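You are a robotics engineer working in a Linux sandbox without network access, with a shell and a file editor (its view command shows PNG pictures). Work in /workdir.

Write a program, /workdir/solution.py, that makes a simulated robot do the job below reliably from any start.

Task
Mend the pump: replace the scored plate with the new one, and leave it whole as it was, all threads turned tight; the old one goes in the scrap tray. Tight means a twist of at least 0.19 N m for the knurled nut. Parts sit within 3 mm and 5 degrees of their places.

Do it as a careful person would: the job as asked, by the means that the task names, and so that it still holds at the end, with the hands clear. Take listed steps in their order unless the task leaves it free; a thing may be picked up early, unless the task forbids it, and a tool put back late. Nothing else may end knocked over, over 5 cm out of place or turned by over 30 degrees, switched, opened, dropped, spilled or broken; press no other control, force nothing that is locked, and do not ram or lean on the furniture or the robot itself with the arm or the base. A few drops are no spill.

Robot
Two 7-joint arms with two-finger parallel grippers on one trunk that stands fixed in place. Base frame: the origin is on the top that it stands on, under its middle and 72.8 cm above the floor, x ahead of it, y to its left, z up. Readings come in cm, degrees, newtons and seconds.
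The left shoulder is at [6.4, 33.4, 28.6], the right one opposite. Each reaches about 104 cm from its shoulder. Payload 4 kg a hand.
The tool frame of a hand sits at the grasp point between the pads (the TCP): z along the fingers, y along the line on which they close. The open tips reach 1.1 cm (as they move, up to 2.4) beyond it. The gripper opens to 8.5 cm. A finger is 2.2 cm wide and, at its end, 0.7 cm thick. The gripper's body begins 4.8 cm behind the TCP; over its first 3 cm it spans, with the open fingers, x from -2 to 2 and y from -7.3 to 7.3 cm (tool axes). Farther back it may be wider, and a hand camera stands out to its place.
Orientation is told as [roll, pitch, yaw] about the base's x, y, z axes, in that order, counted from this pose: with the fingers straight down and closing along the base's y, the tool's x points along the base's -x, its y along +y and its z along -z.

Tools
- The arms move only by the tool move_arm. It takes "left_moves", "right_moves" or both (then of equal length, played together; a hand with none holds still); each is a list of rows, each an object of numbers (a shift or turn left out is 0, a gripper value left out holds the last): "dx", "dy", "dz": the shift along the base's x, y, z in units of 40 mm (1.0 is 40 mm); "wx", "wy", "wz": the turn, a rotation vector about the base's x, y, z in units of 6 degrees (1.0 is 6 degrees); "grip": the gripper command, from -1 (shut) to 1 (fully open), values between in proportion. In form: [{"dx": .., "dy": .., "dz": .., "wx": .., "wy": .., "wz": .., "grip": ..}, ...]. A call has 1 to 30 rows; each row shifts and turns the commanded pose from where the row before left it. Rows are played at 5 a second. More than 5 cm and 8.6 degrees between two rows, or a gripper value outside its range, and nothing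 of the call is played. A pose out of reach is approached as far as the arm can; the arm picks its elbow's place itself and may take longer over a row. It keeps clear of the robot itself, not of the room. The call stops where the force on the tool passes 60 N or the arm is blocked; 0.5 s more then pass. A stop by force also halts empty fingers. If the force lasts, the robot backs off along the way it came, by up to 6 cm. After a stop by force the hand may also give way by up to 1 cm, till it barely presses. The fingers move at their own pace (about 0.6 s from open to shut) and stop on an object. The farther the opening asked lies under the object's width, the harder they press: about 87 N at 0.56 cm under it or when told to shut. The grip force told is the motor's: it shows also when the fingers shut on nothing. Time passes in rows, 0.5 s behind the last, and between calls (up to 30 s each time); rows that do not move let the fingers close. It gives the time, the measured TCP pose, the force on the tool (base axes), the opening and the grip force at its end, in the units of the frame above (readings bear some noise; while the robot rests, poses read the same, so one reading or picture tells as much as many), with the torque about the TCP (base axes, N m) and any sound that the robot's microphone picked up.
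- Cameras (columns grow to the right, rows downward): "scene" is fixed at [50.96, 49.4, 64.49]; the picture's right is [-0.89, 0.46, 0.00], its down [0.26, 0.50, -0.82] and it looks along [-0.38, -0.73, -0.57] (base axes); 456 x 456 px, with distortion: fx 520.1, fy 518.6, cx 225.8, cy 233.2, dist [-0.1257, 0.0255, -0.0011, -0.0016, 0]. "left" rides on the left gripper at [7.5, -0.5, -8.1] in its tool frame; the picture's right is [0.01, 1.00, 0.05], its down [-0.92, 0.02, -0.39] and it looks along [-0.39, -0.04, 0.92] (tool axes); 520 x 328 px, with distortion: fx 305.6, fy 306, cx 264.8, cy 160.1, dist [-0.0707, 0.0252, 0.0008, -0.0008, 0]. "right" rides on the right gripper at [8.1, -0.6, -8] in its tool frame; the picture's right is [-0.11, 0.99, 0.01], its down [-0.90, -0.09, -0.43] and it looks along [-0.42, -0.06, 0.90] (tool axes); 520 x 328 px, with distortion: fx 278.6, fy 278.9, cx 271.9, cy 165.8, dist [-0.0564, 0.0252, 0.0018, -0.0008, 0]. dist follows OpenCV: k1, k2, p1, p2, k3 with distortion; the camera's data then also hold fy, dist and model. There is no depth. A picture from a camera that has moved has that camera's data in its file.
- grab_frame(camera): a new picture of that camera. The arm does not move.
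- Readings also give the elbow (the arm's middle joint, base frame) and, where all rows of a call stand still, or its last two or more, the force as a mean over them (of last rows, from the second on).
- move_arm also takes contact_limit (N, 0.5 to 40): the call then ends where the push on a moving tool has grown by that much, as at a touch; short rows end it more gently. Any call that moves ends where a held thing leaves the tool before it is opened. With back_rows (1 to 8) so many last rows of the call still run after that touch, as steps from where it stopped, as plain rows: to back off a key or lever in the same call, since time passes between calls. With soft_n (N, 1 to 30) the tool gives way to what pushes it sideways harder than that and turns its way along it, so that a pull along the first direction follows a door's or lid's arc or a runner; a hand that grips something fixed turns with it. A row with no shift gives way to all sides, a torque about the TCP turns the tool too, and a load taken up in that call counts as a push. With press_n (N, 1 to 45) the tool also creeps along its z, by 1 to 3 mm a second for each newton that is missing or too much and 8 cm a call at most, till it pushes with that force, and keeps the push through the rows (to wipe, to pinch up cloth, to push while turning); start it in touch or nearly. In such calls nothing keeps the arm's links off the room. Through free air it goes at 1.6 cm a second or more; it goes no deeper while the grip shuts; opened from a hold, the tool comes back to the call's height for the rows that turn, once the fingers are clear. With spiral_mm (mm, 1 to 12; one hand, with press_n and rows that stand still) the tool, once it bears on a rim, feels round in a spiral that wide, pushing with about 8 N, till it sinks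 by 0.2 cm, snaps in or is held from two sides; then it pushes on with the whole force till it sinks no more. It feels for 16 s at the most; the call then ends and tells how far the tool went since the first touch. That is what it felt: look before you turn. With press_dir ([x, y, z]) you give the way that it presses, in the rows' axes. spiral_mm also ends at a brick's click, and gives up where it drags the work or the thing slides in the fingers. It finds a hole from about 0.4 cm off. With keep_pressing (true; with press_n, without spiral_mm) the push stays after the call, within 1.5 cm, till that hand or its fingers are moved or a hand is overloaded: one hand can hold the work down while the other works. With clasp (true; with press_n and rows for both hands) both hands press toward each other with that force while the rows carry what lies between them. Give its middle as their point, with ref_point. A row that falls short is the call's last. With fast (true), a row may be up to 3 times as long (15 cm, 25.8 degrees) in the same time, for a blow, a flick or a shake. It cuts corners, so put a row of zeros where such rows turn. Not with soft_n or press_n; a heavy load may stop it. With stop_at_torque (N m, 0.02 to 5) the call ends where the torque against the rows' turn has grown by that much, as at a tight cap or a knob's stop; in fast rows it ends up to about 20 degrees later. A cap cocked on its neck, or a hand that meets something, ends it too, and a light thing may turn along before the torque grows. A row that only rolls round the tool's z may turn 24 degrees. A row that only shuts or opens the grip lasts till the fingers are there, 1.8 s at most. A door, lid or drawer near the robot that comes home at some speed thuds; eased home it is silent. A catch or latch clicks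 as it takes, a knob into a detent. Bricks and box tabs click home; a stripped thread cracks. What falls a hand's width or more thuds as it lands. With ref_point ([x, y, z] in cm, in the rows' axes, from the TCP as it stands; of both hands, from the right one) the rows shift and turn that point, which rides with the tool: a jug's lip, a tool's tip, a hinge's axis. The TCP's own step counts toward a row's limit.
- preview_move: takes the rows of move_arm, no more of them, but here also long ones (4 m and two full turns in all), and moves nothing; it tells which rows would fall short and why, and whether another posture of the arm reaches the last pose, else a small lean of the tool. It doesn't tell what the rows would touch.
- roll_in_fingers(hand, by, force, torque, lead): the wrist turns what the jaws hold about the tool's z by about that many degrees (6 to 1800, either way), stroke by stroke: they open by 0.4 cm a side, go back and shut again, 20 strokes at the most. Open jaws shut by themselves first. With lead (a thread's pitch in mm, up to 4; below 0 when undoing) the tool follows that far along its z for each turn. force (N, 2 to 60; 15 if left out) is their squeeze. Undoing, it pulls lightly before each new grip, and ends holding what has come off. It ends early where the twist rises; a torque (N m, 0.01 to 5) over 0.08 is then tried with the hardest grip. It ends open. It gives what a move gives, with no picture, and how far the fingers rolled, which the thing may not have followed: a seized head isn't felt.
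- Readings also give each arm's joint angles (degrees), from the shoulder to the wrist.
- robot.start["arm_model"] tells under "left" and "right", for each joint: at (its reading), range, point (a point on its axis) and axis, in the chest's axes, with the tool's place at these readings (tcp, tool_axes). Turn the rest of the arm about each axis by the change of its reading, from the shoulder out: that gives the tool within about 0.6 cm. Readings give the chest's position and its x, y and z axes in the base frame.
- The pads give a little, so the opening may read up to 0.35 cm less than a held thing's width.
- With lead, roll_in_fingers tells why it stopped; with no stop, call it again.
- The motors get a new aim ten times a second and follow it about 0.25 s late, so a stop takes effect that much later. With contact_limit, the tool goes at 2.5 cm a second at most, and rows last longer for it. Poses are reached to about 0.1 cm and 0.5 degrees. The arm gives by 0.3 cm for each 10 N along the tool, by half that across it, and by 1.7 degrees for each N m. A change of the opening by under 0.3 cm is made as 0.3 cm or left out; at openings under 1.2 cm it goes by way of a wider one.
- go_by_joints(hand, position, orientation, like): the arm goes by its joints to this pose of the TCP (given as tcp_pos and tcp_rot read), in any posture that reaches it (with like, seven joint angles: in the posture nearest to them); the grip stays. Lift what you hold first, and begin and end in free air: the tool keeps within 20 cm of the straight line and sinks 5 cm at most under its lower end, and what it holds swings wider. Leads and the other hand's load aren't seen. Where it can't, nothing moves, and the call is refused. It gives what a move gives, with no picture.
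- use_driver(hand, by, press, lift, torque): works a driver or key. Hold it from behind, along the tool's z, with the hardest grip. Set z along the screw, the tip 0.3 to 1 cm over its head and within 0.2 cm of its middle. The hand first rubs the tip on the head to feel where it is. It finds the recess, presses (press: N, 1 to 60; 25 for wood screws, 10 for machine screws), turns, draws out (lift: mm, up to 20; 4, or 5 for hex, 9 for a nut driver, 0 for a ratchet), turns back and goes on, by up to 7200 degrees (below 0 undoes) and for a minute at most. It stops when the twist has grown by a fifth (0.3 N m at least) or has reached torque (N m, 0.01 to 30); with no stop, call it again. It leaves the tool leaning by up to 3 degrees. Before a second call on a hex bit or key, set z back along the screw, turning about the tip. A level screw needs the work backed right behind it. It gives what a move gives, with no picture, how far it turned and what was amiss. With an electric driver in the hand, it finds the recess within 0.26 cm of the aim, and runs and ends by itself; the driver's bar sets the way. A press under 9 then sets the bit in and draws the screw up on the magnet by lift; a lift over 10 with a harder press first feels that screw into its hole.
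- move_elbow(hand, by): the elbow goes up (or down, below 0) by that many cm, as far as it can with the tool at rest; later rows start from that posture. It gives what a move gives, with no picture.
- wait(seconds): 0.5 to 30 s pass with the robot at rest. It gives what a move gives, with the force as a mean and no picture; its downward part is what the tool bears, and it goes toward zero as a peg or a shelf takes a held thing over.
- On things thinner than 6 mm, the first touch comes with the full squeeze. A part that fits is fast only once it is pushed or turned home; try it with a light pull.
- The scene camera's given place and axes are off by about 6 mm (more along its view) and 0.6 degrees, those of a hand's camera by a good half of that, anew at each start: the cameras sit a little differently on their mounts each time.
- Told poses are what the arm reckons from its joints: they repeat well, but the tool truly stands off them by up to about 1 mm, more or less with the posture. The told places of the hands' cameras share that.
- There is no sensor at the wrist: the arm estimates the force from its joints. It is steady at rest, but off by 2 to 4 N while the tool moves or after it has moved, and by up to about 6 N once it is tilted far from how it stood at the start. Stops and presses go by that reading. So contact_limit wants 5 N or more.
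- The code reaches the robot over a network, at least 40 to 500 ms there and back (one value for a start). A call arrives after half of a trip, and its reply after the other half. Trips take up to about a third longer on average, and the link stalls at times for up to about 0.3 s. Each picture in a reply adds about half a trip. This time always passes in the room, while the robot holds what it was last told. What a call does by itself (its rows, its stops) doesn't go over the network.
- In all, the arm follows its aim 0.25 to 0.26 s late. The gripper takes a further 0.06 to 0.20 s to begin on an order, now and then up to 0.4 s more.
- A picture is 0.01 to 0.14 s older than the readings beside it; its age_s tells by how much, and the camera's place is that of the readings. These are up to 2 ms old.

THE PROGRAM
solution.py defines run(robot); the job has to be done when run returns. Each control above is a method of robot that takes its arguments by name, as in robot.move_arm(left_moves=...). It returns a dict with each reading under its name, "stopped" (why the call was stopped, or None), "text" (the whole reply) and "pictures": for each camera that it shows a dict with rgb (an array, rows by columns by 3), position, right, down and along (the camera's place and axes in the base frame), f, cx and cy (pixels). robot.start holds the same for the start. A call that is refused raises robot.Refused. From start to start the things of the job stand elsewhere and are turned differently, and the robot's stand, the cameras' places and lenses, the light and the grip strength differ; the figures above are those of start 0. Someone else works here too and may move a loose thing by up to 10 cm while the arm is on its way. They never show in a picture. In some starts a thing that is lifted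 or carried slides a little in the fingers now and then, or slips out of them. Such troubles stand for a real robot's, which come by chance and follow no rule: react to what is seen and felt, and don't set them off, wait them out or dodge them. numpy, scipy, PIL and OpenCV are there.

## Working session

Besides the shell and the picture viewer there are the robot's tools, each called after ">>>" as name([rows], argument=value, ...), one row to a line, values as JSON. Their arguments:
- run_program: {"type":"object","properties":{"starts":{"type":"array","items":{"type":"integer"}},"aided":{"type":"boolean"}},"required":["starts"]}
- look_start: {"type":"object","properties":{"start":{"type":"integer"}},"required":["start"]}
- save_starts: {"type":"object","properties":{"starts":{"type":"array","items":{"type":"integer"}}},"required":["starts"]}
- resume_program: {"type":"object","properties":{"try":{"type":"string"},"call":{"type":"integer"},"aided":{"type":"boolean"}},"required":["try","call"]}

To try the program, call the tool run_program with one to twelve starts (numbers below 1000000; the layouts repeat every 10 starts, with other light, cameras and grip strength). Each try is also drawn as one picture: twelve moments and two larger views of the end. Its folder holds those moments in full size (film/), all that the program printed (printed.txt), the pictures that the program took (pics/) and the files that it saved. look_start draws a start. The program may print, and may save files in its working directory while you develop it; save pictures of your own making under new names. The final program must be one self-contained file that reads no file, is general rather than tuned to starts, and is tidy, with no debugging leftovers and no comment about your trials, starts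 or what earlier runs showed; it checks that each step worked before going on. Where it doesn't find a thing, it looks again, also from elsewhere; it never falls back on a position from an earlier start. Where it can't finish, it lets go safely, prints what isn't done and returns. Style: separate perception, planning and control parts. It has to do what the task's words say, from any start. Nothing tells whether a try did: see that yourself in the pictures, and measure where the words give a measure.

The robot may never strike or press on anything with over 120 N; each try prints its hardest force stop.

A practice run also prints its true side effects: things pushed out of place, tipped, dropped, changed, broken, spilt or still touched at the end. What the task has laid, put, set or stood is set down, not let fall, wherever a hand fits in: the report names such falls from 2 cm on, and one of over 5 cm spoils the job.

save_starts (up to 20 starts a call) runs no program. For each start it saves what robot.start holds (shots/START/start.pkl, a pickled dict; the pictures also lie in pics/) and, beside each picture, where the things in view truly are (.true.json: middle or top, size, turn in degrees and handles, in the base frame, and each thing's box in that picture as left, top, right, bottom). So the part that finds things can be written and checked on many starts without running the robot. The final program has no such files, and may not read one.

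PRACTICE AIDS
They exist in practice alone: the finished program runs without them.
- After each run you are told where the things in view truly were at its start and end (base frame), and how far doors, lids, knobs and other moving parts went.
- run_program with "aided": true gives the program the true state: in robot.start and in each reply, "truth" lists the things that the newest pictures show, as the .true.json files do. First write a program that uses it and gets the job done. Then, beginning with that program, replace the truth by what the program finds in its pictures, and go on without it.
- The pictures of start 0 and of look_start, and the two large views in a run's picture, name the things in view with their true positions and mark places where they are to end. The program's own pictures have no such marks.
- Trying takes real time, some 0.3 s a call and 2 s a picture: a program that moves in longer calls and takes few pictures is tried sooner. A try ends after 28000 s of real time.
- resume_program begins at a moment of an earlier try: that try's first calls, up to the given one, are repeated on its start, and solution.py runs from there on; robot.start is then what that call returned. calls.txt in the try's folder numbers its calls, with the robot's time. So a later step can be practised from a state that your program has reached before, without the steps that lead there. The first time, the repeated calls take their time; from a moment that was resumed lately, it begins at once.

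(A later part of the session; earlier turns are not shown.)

View /workdir/dev/a.png

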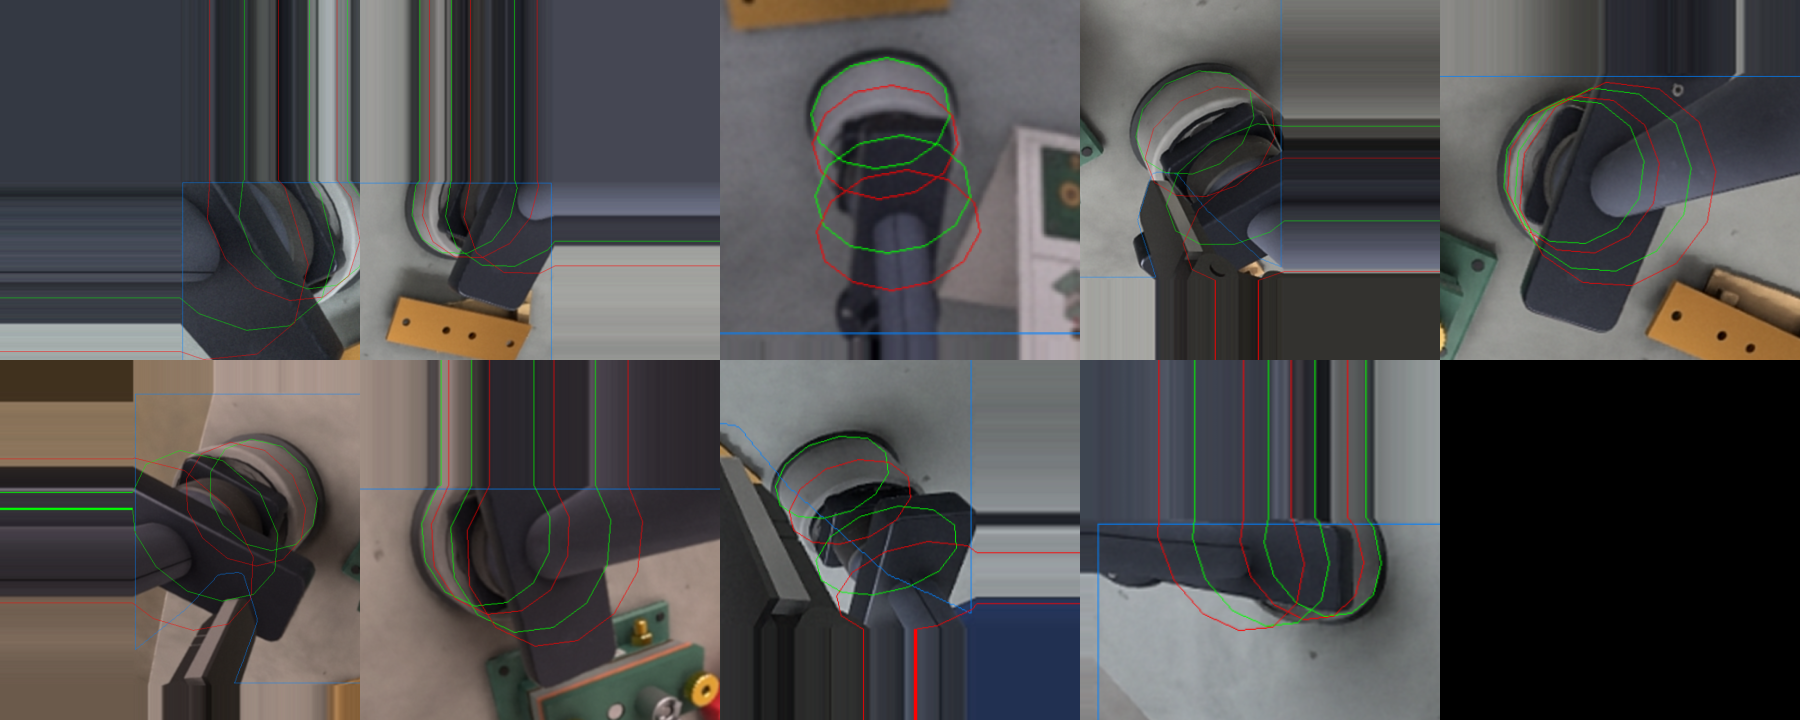

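```bash
cd /workdir && wc -l src/*.py && cat src/p0_base.py src/p1_shapes.py
```

```text
   125 src/p0_base.py
   284 src/p1_shapes.py
   266 src/p2_see.py
   426 src/p3_scene.py
   355 src/p4_plan.py
   578 src/p5_control.py
   100 src/p6_job.py
  2134 total
"""Mend the gear pump: strip it, scrap the scored plate, and rebuild it round the new one.

The file has five parts: the shapes of the things, perception, planning, control, and the job.
Lengths are in cm and angles in degrees. A pose is a 4 x 4 matrix, in the base frame unless said
otherwise. A grasp is the tool's pose in the frame of the thing that it holds.
"""
import contextlib
import itertools
from dataclasses import dataclass, replace
from functools import cached_property

import cv2
import numpy as np
from scipy import ndimage
from scipy.optimize import least_squares
from scipy.spatial.transform import Rotation


# ======================================================================================
# Geometry
# ======================================================================================

UP = np.array([0.0, 0.0, 1.0])
SQUARE = np.array([[1.0, 1.0], [-1.0, 1.0], [-1.0, -1.0], [1.0, -1.0]])
FINGERS_DOWN = np.diag([1.0, -1.0, -1.0, 1.0])  # the tool upright, its camera toward +x


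def shift(x=0.0, y=0.0, z=0.0):
    """A translation; arrays give a stack of them."""
    offset = np.stack(np.broadcast_arrays(x, y, z), -1)
    pose = np.tile(np.eye(4), offset.shape[:-1] + (1, 1))
    pose[..., :3, 3] = offset
    return pose


def turn(x=0.0, y=0.0, z=0.0):
    """The rotation with this rotation vector; arrays give a stack of them."""
    vector = np.stack(np.broadcast_arrays(x, y, z), -1)
    pose = np.tile(np.eye(4), vector.shape[:-1] + (1, 1))
    matrices = Rotation.from_rotvec(vector.reshape(-1, 3), degrees=True).as_matrix()
    pose[..., :3, :3] = matrices.reshape(vector.shape[:-1] + (3, 3))
    return pose


def frame(axes, origin):
    pose = shift(*origin)
    pose[:3, :3] = axes
    return pose


def inverse(pose):
    return np.linalg.inv(pose)


def apply(pose, points):
    """The points as the pose, or each of a stack of poses, places them."""
    return points @ np.swapaxes(pose[..., :3, :3], -1, -2) + pose[..., None, :3, 3]


def nudged(pose, change):
    """The pose shifted and turned by six values in its own axes."""
    return pose @ shift(*change[:3]) @ turn(*change[3:6])


def rotation_between(start, end):
    return Rotation.from_matrix(end[:3, :3] @ start[:3, :3].T).as_rotvec(degrees=True)


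def difference(start, end):
    """How far two poses lie apart, and by what angle."""
    return length(end[:3, 3] - start[:3, 3]), length(rotation_between(start, end))


def between(start, end, shares):
    """Poses on the straight way from one pose to another."""
    poses = turn(*np.outer(rotation_between(start, end), shares)) @ start
    poses[:, :3, 3] = start[:3, 3] + np.outer(shares, end[:3, 3] - start[:3, 3])
    return poses


def length(vectors):
    return np.linalg.norm(vectors, axis=-1)


def unit(vectors):
    return vectors / np.maximum(length(vectors), 1e-9)[..., None]


def direction(angles):
    return np.stack([np.cos(np.radians(angles)), np.sin(np.radians(angles))], -1)


def bearing(vectors):
    return np.degrees(np.arctan2(vectors[..., 1], vectors[..., 0]))


def wrapped(angles):
    return (angles + 180) % 360 - 180


def heading(pose):
    """The turn about the vertical that is left when the pose is set upright."""
    return np.degrees(np.arctan2(pose[..., 1, 0] - pose[..., 0, 1], pose[..., 0, 0] + pose[..., 1, 1]))


def tilt(pose):
    return np.degrees(np.arccos(np.clip(pose[..., 2, 2], -1, 1)))


def at_height(points, z):
    return np.concatenate([points, np.broadcast_to(z, points.shape[:-1])[..., None]], -1)


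def lattice(xs, ys):
    return np.stack(np.meshgrid(xs, ys, indexing="ij"), -1)


def disc_of_points(radius, step):
    """Lattice points within the radius, the nearest to the middle first."""
    ticks = np.arange(-(radius // step), radius // step + 1) * step
    points = lattice(ticks, ticks).reshape(-1, 2)
    points = points[length(points) <= radius + 1e-6]
    return points[np.argsort(length(points), kind="stable")]


# ======================================================================================
# Shapes
# ======================================================================================

@dataclass
class Prism:
    """An upright prism over a convex outline. Without a colour it is a hole."""
    outline: np.ndarray
    low: float
    high: float
    colour: str = None
    bevel: float = 0.0  # of its upper rim
    radius: float = 0.0  # if it is a cylinder

    @cached_property
    def middle(self):
        return self.outline.mean(0)

    @cached_property
    def extent(self):
        return length(self.outline - self.middle).max()

    @cached_property
    def sides(self):
        return np.roll(self.outline, -1, 0) - self.outline

    @cached_property
    def outward(self):
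        return unit(self.sides[:, ::-1] * [1, -1])

    @cached_property
    def corners(self):
        return np.vstack([at_height(self.outline, z) for z in (self.low, self.high)])

    def scaled(self, scale):
        return Prism(self.outline * scale, self.low * scale, self.high * scale,
                     self.colour, self.bevel * scale, self.radius * scale)

    def placed(self, pose):
        """The prism as an upright pose places it."""
        return replace(self, outline=apply(pose, at_height(self.outline, 0.0))[:, :2],
                       low=self.low + pose[2, 3], high=self.high + pose[2, 3])

    def contains(self, points, margin):
        x, y, z = points.T
        leeway = margin - np.clip(z - self.high + self.bevel, 0, self.bevel)
        inside = ((z > self.low - margin) & (z < self.high + margin)
                  & ((x - self.middle[0]) ** 2 + (y - self.middle[1]) ** 2 < (self.extent + leeway) ** 2))
        if not self.radius:
            beyond = points[inside, :2] @ self.outward.T - (self.outward * self.outline).sum(1)
            inside[inside] = beyond.max(1) < leeway[inside]
        return inside

    def edges(self, spacing):
        """Points on its edges, and the way that the edge runs at each."""
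        if self.radius:
            count = max(16, int(2 * np.pi * self.radius / spacing))
            outward = direction(np.arange(count) * 360 / count)
            rim, feet = self.middle + outward * self.radius, np.zeros((0, 2))
        else:
            counts = np.maximum(length(self.sides) / spacing, 2).astype(int)
            outward = np.repeat(self.outward, counts, 0)
            rim = np.vstack([corner + np.outer((np.arange(count) + 0.5) / count, side)
                             for corner, side, count in zip(self.outline, self.sides, counts)])
            feet = self.outline[(self.outward * np.roll(self.outward, 1, 0)).sum(1) < 0.7]
        rims = [at_height(rim, self.low), at_height(rim, self.high - self.bevel)]
        if self.bevel:
            rims.append(at_height(rim - self.bevel * outward, self.high))
        uprights = self.uprights(feet, spacing)
        along = [at_height(outward[:, ::-1] * [-1, 1], 0.0)] * len(rims) + [np.tile(UP, (len(uprights), 1))]
        return np.vstack(rims + [uprights]), np.vstack(along)

    def uprights(self, feet, spacing):
        count = int((self.high - self.bevel - self.low) / spacing)
        levels = self.low + (np.arange(count) + 0.5) * spacing
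        return at_height(np.repeat(feet, count, 0), np.tile(levels, len(feet)))

    def limbs(self, eye, spacing):
        """Points on the two lines that bound a cylinder as seen from the eye."""
        toward = eye[:2] - self.middle
        if not self.radius or not self.colour or length(toward) < 3 * self.radius:
            return np.zeros((0, 3))
        half = np.degrees(np.arccos(self.radius / length(toward)))
        feet = self.middle + direction(bearing(toward) + np.array([-half, half])) * self.radius
        return self.uprights(feet, spacing)


def cylinder(diameter, low, high, colour=None, x=0.0, y=0.0, bevel=0.0):
    return Prism(direction(np.arange(0, 360, 30)) * diameter / 2 + [x, y], low, high, colour, bevel, diameter / 2)


def block(long, wide, low, high, colour, bevel=0.0):
    return Prism(SQUARE * [long / 2, wide / 2], low, high, colour, bevel)


def spokes(count, flank, low, high, colour):
    """Teeth or jaws round the z axis. The flank lists (radius, half width), from the root outward."""
    flank = np.array(flank)
    spoke = Prism(np.vstack([flank * [1, -1], flank[::-1]]), low, high, colour)
    return [spoke.placed(turn(z=360 * k / count)) for k in range(count)]


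class Shape:
    """A rigid thing made of prisms, with its origin under its middle."""
    SIGHT_STEPS = np.r_[0.06, 0.12, 0.2, np.arange(0.3, 2, 0.2), np.arange(2, 14, 0.45)]

    def __init__(self, prisms):
        self.prisms = prisms
        self.solids = [prism for prism in prisms if prism.colour]
        self.colour = self.solids[0].colour
        self.corners = np.vstack([prism.corners for prism in self.solids])
        self.radius = length(self.corners[:, :2]).max()
        self.height = self.corners[:, 2].max()
        self.middle = UP * self.height / 2
        self.spacing = 0.35 if self.radius > 4 else 0.2
        self.sketches = {}

    def contains(self, points, skin=0.01):
        flat = points.reshape(-1, 3)
        near = (flat[:, 2] < self.height) & (flat[:, 2] > 0) & (length(flat[:, :2]) < self.radius)
        if near.any():
            close = flat[near]
            inside = np.any([prism.contains(close, -skin) for prism in self.solids], 0)
            for prism in self.prisms:
                if not prism.colour:
                    inside[inside] = ~prism.contains(close[inside], skin)
            near[near] = inside
        return near.reshape(points.shape[:-1])

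    def hides(self, points, eye):
        rays = points[:, None] + unit(eye - points)[:, None] * self.SIGHT_STEPS[:, None]
        return self.contains(rays).any(1)

    @cached_property
    def edges(self):
        """The prisms' edges, but for those that lie flush in a face or inside the shape."""
        points, along = map(np.vstack, zip(*[prism.edges(self.spacing) for prism in self.prisms]))
        across = np.cross(along, UP)
        filled = sum(self.contains(points + 0.02 * (side * across + up * UP), 0).astype(int)
                     for side, up in direction(np.arange(22.5, 360, 45)))
        crease = (filled % 4 > 0) | (along @ UP > 0.5)
        return points[crease], along[crease]

    def edges_from(self, eye, count=None):
        """The edges that an eye in the shape's frame sees, as pairs of close points; or a sample of them."""
        limbs = np.vstack([prism.limbs(eye, self.spacing) for prism in self.prisms])
        points = np.vstack([self.edges[0], limbs])
        along = np.vstack([self.edges[1], np.tile(UP, (len(limbs), 1))])
        picked = np.linspace(0, len(points) - 1, count or len(points)).round().astype(int)
        picked = picked[~self.hides(points[picked], eye)]
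        return np.stack([points, points + 0.02 * along], 1)[picked]

    @cached_property
    def patches(self):
        """Points on the faces that have the shape's main colour."""
        ring = at_height(direction(np.arange(0, 360, 90)) * self.spacing, 0.0)
        points = []
        for prism in self.solids:
            if prism.colour == self.colour:
                level = (prism.low + prism.high) / 2
                spots = at_height(disc_of_points(self.radius, self.radius / 4), level)
                spots = spots[prism.contains(spots, 0) & self.contains(spots[:, None] + ring).all(1), :2]
                points += [at_height(spots, prism.low), at_height(spots, prism.high)]
                if prism.radius:
                    points.append(at_height(prism.outline, level))
        return np.vstack(points)

    def patches_from(self, eye):
        return self.patches[~self.hides(self.patches, eye)]

    def sketch_from(self, eye):
        """A few edges and patches as seen from about this direction."""
        key = tuple(np.round(6 * unit(eye - self.middle)))
        if key not in self.sketches:
            self.sketches[key] = self.edges_from(eye, 110 + 8 * len(self.prisms)), self.patches_from(eye)
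        return self.sketches[key]

    @cached_property
    def hull(self):
        """A sparse set of points all round the shape, for clearance checks."""
        points = np.vstack([self.corners, self.edges[0]])
        return points[np.unique(np.round(points / 1.5), axis=0, return_index=True)[1]]


# The pump's design, at its nominal size. Its x axis runs from the drive gear to the idler.
STUD_X, AXLE_X = 5.67, 1.42
STUD_TOP, SHAFT_TOP, CASE_TOP, COVER_TOP = 8.58, 9.5, 5.55, 7.27
THREAD_PITCH, THREAD_LENGTH = 0.125, 0.87

PUMP_BASE = [
    block(17.97, 9.46, 0.12, 0.9, "green", bevel=0.29),
    block(14.05, 4.41, 0.9, 3.365, "grey", bevel=0.21),
    *[cylinder(0.92, 0.9, 1.04, "black", x, y) for x, y in SQUARE * [7.74, 3.59]],
    *[cylinder(0.75, 3.365, top, "grey", side * x, bevel=0.11)
      for x, top in ((STUD_X, STUD_TOP), (AXLE_X, 5.32)) for side in (-1, 1)],
]
GEAR = [
    cylinder(2.17, 0, 1.42, "black"),
    cylinder(1.51, 1.42, 3.085, "grey", bevel=0.13),
    *spokes(10, [(1.03, 0.166), (1.43, 0.204), (1.665, 0.03)], 0, 1.42, "black"),
]
SHAFT = [cylinder(1.11, 3.085, 5.44, "grey", bevel=0.13)]
NUT = [cylinder(2.61, 0.54, 1.48, "brass", bevel=0.09), cylinder(1.4, 0, 0.54, "brass"), cylinder(0.88, 0, 1.48)]
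COUPLING = [
    cylinder(2.44, 0.04, 2.42, "grey", bevel=0.09),
    cylinder(1.22, 0.04, 2.42),
    *spokes(3, [(0.715, 0.26), (1.12, 0.26)], 2.42, 3.04, "grey"),
]


@dataclass
class Design:
    """What a part is like, where it sits in the pump, and where the fingers take it."""
    prisms: list
    seat: np.ndarray  # its pose in the pump
    entry: float  # the level in the pump where it meets what it slides onto
    period: float  # the turn after which it looks the same
    width: float  # between the fingers
    grip_level: float = 0.08  # how far down the fingers go
    grip_top: float = 0.0  # where the cylinder ends that they hold
    pinch: float = 0.3  # how far behind the fingertips its axis crosses the pads
    tipped: tuple = ()  # the tilts that it can rest at on its side


def plate_design(wide, thick, bore, colour, level, entry):
    holes = [cylinder(diameter, 0, thick, x=side * x)
             for diameter, x in ((0.77, STUD_X), (bore, AXLE_X)) for side in (-1, 1)]
    return Design([block(14.0, wide, 0, thick, colour), *holes], shift(z=level), entry, 180, wide)


DESIGNS = {  # from the bottom of the stack to its top
    "scored plate": plate_design(4.65, 0.61, 0.77, "brown", 3.39, STUD_TOP),
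    "new plate": plate_design(4.65, 0.61, 0.77, "brass", 3.39, STUD_TOP),
    "gear case": plate_design(4.94, 1.48, 3.42, "grey", 4.05, STUD_TOP),
    "drive gear": Design(GEAR + SHAFT, shift(-AXLE_X, 0, 4.06), CASE_TOP, 36, 1.51, 1.65, 3.0, 0.7, (90, 105)),
    "idler gear": Design(GEAR, shift(AXLE_X, 0, 4.06) @ turn(z=18), CASE_TOP, 36, 1.51, 1.65, 3.0, 0.7, (90, 118)),
    "seal plate": plate_design(5.22, 0.51, 1.55, "orange", 5.57, SHAFT_TOP),
    "cover": plate_design(5.5, 1.095, 1.55, "green", 6.14, SHAFT_TOP),
    "first nut": Design(NUT, shift(STUD_X, 0, COVER_TOP), STUD_TOP, 15, 2.61, 0.5, 1.48, 0.5, (90, 50)),
    "second nut": Design(NUT, shift(-STUD_X, 0, COVER_TOP), STUD_TOP, 15, 2.61, 0.5, 1.48, 0.5, (90, 50)),
    "coupling": Design(COUPLING, shift(-AXLE_X, 0, COVER_TOP), SHAFT_TOP, 120, 2.44, 0.5, 2.42, 0.8, (90,)),
}


TRAY_HEIGHT, TRAY_WALL = 3.4, 0.3


def tray_shape(long, wide):
    """An open box. Its walls are prisms of their own, so that a map of heights shows its inside."""
    walls = [block(span, TRAY_WALL, 0, TRAY_HEIGHT, "red").placed(turn(z=90 * k) @ shift(y=(other - TRAY_WALL) / 2))
             for k, (span, other) in enumerate([(long, wide), (wide, long)] * 2)]
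    return Shape([block(long, wide, 0, TRAY_WALL, "red"), *walls])


# The robot. Its arms stand on two columns, and a pole between them leans back.
COLUMNS = {"left": np.array([6.0, 33.0]), "right": np.array([6.0, -33.0])}
SHOULDER_LEVEL, UPPER_ARM, FOREARM, WRIST_TO_TCP = 28.6, 42.08, 31.43, 30.95
FULLY_OPEN = 8.5
NO_LOAD = np.zeros((0, 3))
TRUNK = [
    *[cylinder(diameter, 0, height, "grey", *column)
      for column in COLUMNS.values() for diameter, height in ((10.4, 150), (14.6, 2))],
    cylinder(14, 0, 11, "black"),
    *[cylinder(6, 0, 150, "black", x) for x in range(-15, 1, 3)],
]


def fingertip(opening):
    """How far the fingertips reach beyond the TCP at this opening."""
    return 1.1 + 0.922 * (np.sqrt(5.71 ** 2 - (opening / 2 - 0.49) ** 2) - 4.3)


def finger_pieces(opening):
    """The fingers and their links as convex bodies in the tool's frame, each with eight corners."""
    inner, tip = opening / 2, fingertip(opening)
    sections = [np.array([(x, y, z) for x in (-half, half) for y in span]) for half, span, z in (
        (1.1, (inner, inner + 0.7), tip),
        (1.1, (inner, inner + 1.1), tip - 1.9),
        (1.1, (inner, inner + 2.0), tip - 3.8),
        (1.5, (inner, inner + 3.1), tip - 5.0),
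        (2.0, (0.0, 6.4 + 0.1 * opening), -5.5))]
    return [np.vstack(pair) * [1, side, 1] for pair in zip(sections, sections[1:]) for side in (1, -1)]
```

```bash
cd /workdir && cat src/p4_plan.py
```

```text
# ======================================================================================
# Planning
# ======================================================================================
# Costs are weighed against each other as cm of travel; what can't be done costs infinitely much.

def ramp(value, easy, limit):
    """A cost that is nil up to the easy value, grows toward the limit, and is infinite past it."""
    share = (value - easy) / (limit - easy)
    return np.where(share > 1, np.inf, 20 * np.maximum(share, 0) ** 2)


def wrist_of(hand, tools):
    """The wrist's place from the shoulder."""
    return tools[..., :3, 3] - WRIST_TO_TCP * tools[..., :3, 2] - at_height(COLUMNS[hand], SHOULDER_LEVEL)


def twist_of(hand, tools):
    """The way that the hand's camera faces, from the way that the arm points."""
    return wrapped(heading(tools @ FINGERS_DOWN) - bearing(wrist_of(hand, tools)))


def posture_cost(hand, tools):
    """How near the arm comes to its limits, and to the other column, with its elbow up."""
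    wrist = wrist_of(hand, tools)
    span, outward = length(wrist), unit(wrist[..., :2])
    kink = np.arccos(np.clip((FOREARM ** 2 + span ** 2 - UPPER_ARM ** 2) / (2 * FOREARM * span), -1, 1))
    slope = np.arcsin(wrist[..., 2] / span) - kink
    forearm = at_height(outward * np.cos(slope)[..., None], np.sin(slope))
    bend = np.degrees(np.arccos(np.clip((forearm * tools[..., :3, 2]).sum(-1), -1, 1)))
    other = sum(COLUMNS.values()) - 2 * COLUMNS[hand]
    gap = length(other - outward * np.clip(outward @ other, 0, length(wrist[..., :2]))[..., None])
    lean = tilt(tools @ FINGERS_DOWN)
    return (ramp(span, 29, 25.5) + ramp(span, 69.5, 72.3) + ramp(bend, 100, 114) + ramp(gap, 14, 10.5)
            + ramp(np.abs(twist_of(hand, tools)) + lean / 2, 135, 165) + ramp(np.abs(bearing(wrist)), 140, 170)
            + ramp(lean, 45, 62) + 0.3 * lean)


def finger_points(opening):
    """Points on the ends of the fingers, in the tool's frame."""
    inner, tip = opening / 2, fingertip(opening)
    profile = [(inner, tip), (inner + 0.7, tip), (inner + 1.1, tip - 1.9), (inner + 1.55, tip - 2.9),
               (inner + 2.0, tip - 3.8), (inner + 2.6, tip - 4.4), (inner + 3.1, tip - 5.0)]
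    return np.array([(x, side * y, z) for x in np.linspace(-1.1, 1.1, 4) for side in (-1, 1) for y, z in profile])


HAND_POINTS = np.vstack([  # the gripper's body, the camera, and the wrist
    at_height(lattice([-2.0, 2.0], np.linspace(-7.3, 7.3, 9)), -4.8).reshape(-1, 3),
    at_height(lattice(np.linspace(4.5, 10.3, 4), [-2.0, 0.0, 2.0]), -6.8).reshape(-1, 3),
    *[at_height(4.8 * direction(np.arange(0, 360, 45)), z) for z in (-9.0, -17.0, -26.0, -35.0)],
])
TO_TRUNK = Map.distance_to(Map.relief([ROBOT], 0) > 100)


def widened(layer, radius):
    size = 2 * round(radius / Map.STEP) + 1
    return cv2.dilate(layer, cv2.getStructuringElement(cv2.MORPH_ELLIPSE, (size, size)))


def headroom(layer, poses, points):
    """The least height of the points over the layer of a map, at each of the poses."""
    placed = apply(poses, points)
    return (placed[..., 2] - layer[Map.cells(placed)]).min(-1)


class Terrain:
    """What the tool has to keep clear of: the known things, and as much as unknown clutter could rise."""

    def __init__(self, scene, without=(), ghosts=()):
        bench = scene.bench
        self.known = Map.relief([*scene.things(without), *ghosts, ROBOT], scene.level)
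        self.near = widened(self.known, 0.8)
        depth = Map.distance_to(~bench.cluttered)
        self.clutter = scene.level + (depth > 0) * np.minimum(1.5 + 1.8 * depth, 28)
        self.tops = widened(np.where(self.known < 100, self.known, scene.level), 1.2)
        self.feared = np.maximum(self.tops, widened(self.clutter, 1.2))
        self.room = Map.distance_to(~bench.free | (self.known > scene.level + 0.1))
        self.inland = Map.distance_to(~bench.inside) - Map.distance_to(bench.inside)

    def cost(self, hand, tools, openings):
        """The cost of having the tool at each of these poses, with its fingers going between the openings."""
        costs = np.array(posture_cost(hand, tools))
        usable = np.isfinite(costs)
        fingers = np.vstack([finger_points(opening) for opening in openings])
        costs[usable] += (ramp(headroom(self.known, tools[usable], fingers), -0.1, -0.35)
                          + ramp(headroom(self.near, tools[usable], HAND_POINTS), 1.2, 0.3)
                          + 4 * np.maximum(-headroom(self.clutter, tools[usable], HAND_POINTS), 0))
        return costs

    def opening_at(self, tool, width):
        """How wide the fingers can stand at this pose, round something of this width."""
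        roomy = widened(self.known, Map.STEP)
        gaps = [gap for gap in (1.6, 2.4) if headroom(roomy, tool, finger_points(width + gap)) > -0.1]
        return min(width + max(gaps, default=0.9), FULLY_OPEN)

    def above(self, tools, opening, load, wary=True):
        """The tool's poses, raised till the hand and its load are clear of the things; if wary, of clutter too."""
        points = np.vstack([finger_points(opening), HAND_POINTS, load])
        return shift(z=np.maximum(1.5 - headroom(self.feared if wary else self.tops, tools, points), 0)) @ tools

    def route(self, hand, start, goal, opening, load):
        """The tool's way to a goal: round the arm's own column, and over what stands between. A load stays low."""
        best, least = None, np.inf
        for bulge in disc_of_points(20, 6.6):
            tools = swing(hand, start, goal, bulge)
            if len(load):
                tools[1:-1, 2, 3] = 0
            heights = self.above(tools, opening, load)[:, 2, 3]
            tools[:, 2, 3] = ndimage.maximum_filter1d(ndimage.grey_closing(heights, 9), 3)
            way = np.vstack([[start], tools, [goal]])
            gaps = TO_TRUNK[Map.cells(apply(tools, np.vstack([HAND_POINTS, load])))].min(1)
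            cost = (length(np.diff(way[:, :3, 3], axis=0)).sum() + ramp(gaps, 3, 0.1)[1:-1].sum()
                    + posture_cost(hand, tools[2:-2]).max(initial=0)
                    + 0.1 * np.maximum(8 - self.inland[Map.cells(tools[:, :3, 3])], 0).sum())
            if cost < least:
                best, least = way, cost
        return best


def swing(hand, start, goal, bulge):
    """Close poses from the start to the goal as the arm's joints would pass them, but for a sideways bulge."""
    ends = np.array([start, goal])
    wrists, twists = wrist_of(hand, ends)[:, :2], twist_of(hand, ends)
    azimuths = bearing(wrists)
    leans = turn(z=-azimuths) @ ends @ FINGERS_DOWN @ turn(z=-twists)
    values = np.column_stack([length(wrists), azimuths, twists, ends[:, 2, 3],
                              Rotation.from_matrix(leans[:, :3, :3]).as_rotvec(degrees=True)])
    count = 3 + int(np.abs(values[1] - values[0]) @ [1, 1, 0.15, 0, 0.3, 0.3, 0] + 2 * length(bulge))
    radius, azimuth, twist, height, *lean = np.linspace(*values, count).T
    tools = turn(z=azimuth) @ turn(*lean) @ turn(z=twist) @ FINGERS_DOWN
    wrists = COLUMNS[hand] + radius[:, None] * direction(azimuth) + np.outer(np.sin(np.linspace(0, np.pi, count)), bulge)
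    tools[:, :3, 3] = at_height(wrists + WRIST_TO_TCP * tools[:, :2, 2], height)
    return tools


def grasps_of(part):
    """The ways to take the part, and their costs. The hand can lean about the line on which it closes."""
    design = part.design
    if part.is_round:
        level_spin = bearing(part.pose[2, :2]) if tilt(part.pose) > 5 else 0
        choices = level_spin + np.arange(0, 360, 15), [*range(-75, 76, 15), 90, -90, 135, -135], [0]
    else:
        choices = [0, 180], np.arange(-40, 41, 5), [0, 2, -2, 4, -4]
    spin, lean, along = np.array(list(itertools.product(*choices)), float).T
    sine, cosine = np.abs(np.sin(np.radians(lean))), np.cos(np.radians(lean))
    level = design.grip_level * part.scale + design.pinch * np.abs(cosine) + 1.1 * sine
    if part.is_round:
        level = np.minimum(level, design.grip_top * part.scale - 0.45)
    grasps = (shift(along, 0, level) @ turn(z=spin) @ turn(y=lean) @ FINGERS_DOWN
              @ shift(z=design.pinch - fingertip(part.width)))
    return grasps, 0.7 * np.abs(lean) + 3 * along ** 2


@dataclass
class Move:
    """One carry of a part: by which hand, held how, and to where."""
    cost: float
    hand: str = None
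    grasp: np.ndarray = None
    goal: np.ndarray = None
    place: str = None  # "seat", "tray" or "bench"


def cheapest(moves):
    return min(moves, key=lambda move: move.cost, default=Move(np.inf))


class Planner:
    """Chooses hands, grasps, viewpoints and places on the bench."""
    CHANGE_OF_HANDS, CHANGE_OF_GRASP, TURNED_ROUND = 25, 70, 120

    def __init__(self, scene):
        self.scene = scene
        self.reserved = {}  # room on the bench that is kept for a part
        self.refused = []  # poses that an arm turned out not to reach

    def costs(self, terrain, hand, tools, openings):
        costs = terrain.cost(hand, tools, openings)
        for other, pose in self.refused:
            alike = (length((tools - pose)[..., :2, 3]) < 3) & (length((tools - pose)[..., :3, 0]) < 0.4)
            costs = costs + 40 * alike * (other == hand)
        return costs

    def holding_costs(self, terrain, hand, part, tools):
        return self.costs(terrain, hand, tools, (part.width + 0.9,))

    def bare_spot(self, hand, tool):
        """The tool's pose for a touch of the bare bench near the pump, with the fingers nearly shut."""
        terrain = Terrain(self.scene)
        places = Map.PLACES[::5, ::5][terrain.room[::5, ::5] > 0]
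        facings = turn(z=bearing(places - COLUMNS[hand]) + twist_of(hand, tool))
        tools = shift(*places.T, self.scene.level + fingertip(3.0)) @ facings @ FINGERS_DOWN
        costs = (self.costs(terrain, hand, tools, (3.0,)) + length(places - self.scene.pump.centre[:2])
                 + ramp(terrain.room[Map.cells(places)], 8, 4))
        return tools[costs.argmin()]

    def viewpoint(self, hand, tool, mount, load, target, distance, facing=None):
        """The cost and the tool's pose of a look at the target, past any load; if it can be, from a given side."""
        aim = unit(np.array([0.55 * bool(len(load)), 0, 1]))
        facings = np.arange(0, 360, 15.0)
        leans = turn(*disc_of_points(38, 12.5).T)
        attitudes = (leans[:, None] @ turn(z=facings) @ FINGERS_DOWN).reshape(-1, 4, 4)
        terrain, options = Terrain(self.scene), []
        wanted = heading(tool @ FINGERS_DOWN) if facing is None else facing
        for farther in (0, 5, 12):
            aimed_at = apply(attitudes @ mount, aim[None] * (distance + farther))[:, 0]
            tools = shift(*(target - aimed_at).T) @ attitudes
            raised = terrain.above(tools, FULLY_OPEN, load)[:, 2, 3] - tools[:, 2, 3]
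            costs = (self.costs(terrain, hand, tools, (FULLY_OPEN,)) + 2 * farther + 6 * raised
                     + (0.04 if facing is None else 0.3) * np.abs(wrapped(heading(tools @ FINGERS_DOWN) - wanted)))
            options.append((costs.min(), tools[costs.argmin()]))
        return min(options, key=lambda option: option[0])

    def goals(self, part, place):
        """The poses that the part may end in, in its seat or in the tray, and their costs."""
        if place == "seat":
            poses = part.twins(self.scene.seat_of(part))
            return poses, self.TURNED_ROUND * (np.arange(len(poses)) > 0) * (not part.is_nut)
        tray = self.scene.tray
        x, y, yaw, half_turn = np.array(list(itertools.product(range(-2, 3), (-0.5, 0, 0.5), (-6, 0, 6), (0, 180)))).T
        poses = shift(x, y, TRAY_WALL) @ turn(z=yaw + half_turn)
        leeway = (tray.shape.corners.max(0) - np.abs(apply(poses, part.shape.corners)))[..., :2].min((1, 2))
        return tray.pose @ poses, ramp(leeway, 2.5, 1.0) + np.abs(x) + 4 * np.abs(y) + 0.5 * np.abs(yaw)

    def berths(self, part, terrain, near):
        """Poses on the free bench for the part, and their costs. One that is upside down is laid on its side first."""
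        attitudes = turn(z=np.arange(0, 360, 30 if part.is_round else 15) + heading(part.pose))
        if tilt(part.pose) > 140 and part.is_round:
            attitudes = standing(part.shape, attitudes @ turn(y=part.design.tipped[0]))
        places = Map.PLACES[::5, ::5][terrain.room[::5, ::5] > 3]
        costs = 0.5 * sum(length(places - point[:2]) for point in near)
        costs = costs + np.maximum(12 - terrain.inland[Map.cells(places)], 0)
        poses = shift(*places.T, self.scene.level)[:, None] @ attitudes
        room = terrain.room[Map.cells(apply(poses, part.shape.hull))].min(-1)
        costs = (costs[:, None] + ramp(room, 5, 1.5)).ravel()
        usable = np.argsort(costs)[:np.isfinite(costs).sum()]
        return poses.reshape(-1, 4, 4)[usable], costs[usable]

    def move(self, part, place, hand_in_use, grasp=None, gone=()):
        """The next carry that brings the part toward a place; by way of the bench, if one grasp won't do.

        A part that is already held comes with its grasp. For a later carry, some things will be gone.
        """
        ghosts = [ghost for other, ghost in self.reserved.items() if other is not part]
        terrain = Terrain(self.scene, [part, *gone])
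        grasps, grasp_costs = grasps_of(part)
        if grasp is None:
            departures = {hand: shortlist(grasps, grasp_costs + self.CHANGE_OF_HANDS * (hand != hand_in_use)
                                          + self.holding_costs(terrain, hand, part, part.pose @ grasps))
                          for hand in COLUMNS}
        else:
            departures = {hand_in_use: (grasp[None], np.zeros(1))}
        best, arrivals, near = Move(np.inf), None, [part.centre]
        if place != "bench" and tilt(part.pose) < 40:
            goals, goal_costs = shortlist(*self.goals(part, place), 90)
            best = cheapest(self.carries(terrain, part, departures, goals, goal_costs, place))
            arrivals = {hand: shortlist(grasps, grasp_costs + self.CHANGE_OF_GRASP + (
                self.holding_costs(terrain, hand, part, goals[:, None] @ grasps) + goal_costs[:, None]).min(0))
                for hand in COLUMNS}
            near.append(goals[0, :3, 3])
        for kept_free in (ghosts, []):
            if best.cost > (self.CHANGE_OF_GRASP if kept_free is ghosts else 1000):
                berths = self.berths(part, Terrain(self.scene, [part], kept_free), near)
                best = cheapest([best, self.by_bench(terrain, part, departures, *berths, arrivals)])
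        return best

    def carries(self, terrain, part, departures, goals, goal_costs, place):
        """The best carry to each of the goals."""
        moves = [[Move(np.inf)] for _ in goals]
        for hand, (grasps, grasp_costs) in departures.items():
            costs = self.holding_costs(terrain, hand, part, goals[:, None] @ grasps) + grasp_costs + goal_costs[:, None]
            for options, goal, row in zip(moves, goals, costs):
                options.append(Move(row.min(), hand, grasps[row.argmin()], goal, place))
        return [cheapest(options) for options in moves]

    def by_bench(self, terrain, part, departures, berths, berth_costs, arrivals):
        """The best carry to a berth from where one of the arrivals, if any are given, can take the part on."""
        best = Move(np.inf)
        unavoidable = sum(min(costs[0] for _, costs in leg.values()) for leg in (departures, arrivals) if leg)
        for first in range(0, len(berths), 200):
            goals, costs = berths[first:first + 200], berth_costs[first:first + 200]
            if costs[0] + unavoidable >= best.cost:
                break
            if arrivals:
                costs = np.array([move.cost for move in self.carries(terrain, part, arrivals, goals, costs, "bench")])
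            best = cheapest([best, *self.carries(terrain, part, departures, goals, costs, "bench")])
        return best

    def reserve(self, part, place, hand):
        """Keep room on the bench for a plate that will need it on its way, and for the fingers beside it."""
        move = self.move(part, place, hand, gone=self.scene.parts_that_are("seated"))
        if move.place == "bench":
            outline = Shape([*part.shape.solids, block(3, part.width + 4, 0, 1, "grey")])
            self.reserved[part] = Thing(part.name, outline, move.goal)

    def strokes(self, terrain, hand, nut, pose):
        """The tool's poses along the longest turn that a hand can give a nut at this pose, anticlockwise."""
        facings = bearing(pose[:2, 3] - COLUMNS[hand]) + np.arange(-150, 151, 6)
        height = nut.design.grip_level * nut.scale + fingertip(nut.width)
        tools = shift(*pose[:3, 3] + UP * height) @ turn(z=facings) @ FINGERS_DOWN
        runs = ndimage.label(self.holding_costs(terrain, hand, nut, tools) < 35)[0]
        tools = tools[runs == 1 + np.bincount(runs, minlength=2)[1:].argmax()]
        spare = max(len(tools) - 41, 0) // 2
        return tools[spare:spare + 41]

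    def station_cost(self, terrain, hand, pose):
        """How awkward it would be for one hand to work upright on the pump at this pose."""
        cost = 0
        for part in map(self.scene.parts.get, ("first nut", "second nut", "scored plate")):
            if part.is_nut:
                tools = self.strokes(terrain, hand, part, pose @ part.seat)
                cost += ramp(len(tools), 30, 15)
            else:
                tools = pose @ part.seat @ shortlist(*grasps_of(part), 2)[0]
            lifted = shift(z=[0, 9])[:, None] @ tools
            cost += self.holding_costs(terrain, hand, part, lifted).max(0).min(initial=np.inf)
        return cost

    def station(self):
        """The hand that is to work on the pump, and where the pump should stand for it."""
        pump = self.scene.pump
        terrain = Terrain(self.scene, [pump, *self.scene.parts_that_are("seated")])
        changes = sorted(itertools.product(disc_of_points(12, 1.5), range(-45, 46, 15)),
                         key=lambda change: 2 * length(change[0]) + 0.3 * abs(change[1]))
        best = Move(np.inf)
        for offset, yaw in changes:
            pose, effort = shift(*offset) @ pump.pose @ turn(z=yaw), 2 * length(offset) + 0.3 * abs(yaw)
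            effort += 20 * (effort > 0)
            if effort >= best.cost:
                break
            option = cheapest(Move(effort + self.station_cost(terrain, hand, pose), hand, goal=pose) for hand in COLUMNS)
            if option.cost < best.cost and (not effort or self.slide(terrain, pose, option.hand).cost < np.inf):
                best = option
        return best

    def slide(self, terrain, goal, hand_in_use):
        """How to slide the closed pump to a pose by its cover, if the bench is free along the way."""
        pump, cover = self.scene.pump, self.scene.parts["cover"]
        poses = between(pump.pose, goal, np.linspace(0, 1, 6))
        room = terrain.room[Map.cells(apply(poses, pump.shape.hull))].min(1)
        if room.min() < min(room[0], 2) - 0.5:
            return Move(np.inf)
        grasps, grasp_costs = grasps_of(cover)
        options = []
        for hand in COLUMNS:
            costs = self.holding_costs(terrain, hand, cover, (poses @ cover.seat)[:, None] @ grasps).max(0) + grasp_costs
            options.append(Move(costs.min() + self.CHANGE_OF_HANDS * (hand != hand_in_use), hand,
                                grasps[costs.argmin()], goal))
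        return cheapest(options)


def shortlist(poses, costs, count=30):
    best = np.argsort(costs, kind="stable")[:max(1, min(count, np.isfinite(costs).sum()))]
    return poses[best], costs[best]
```

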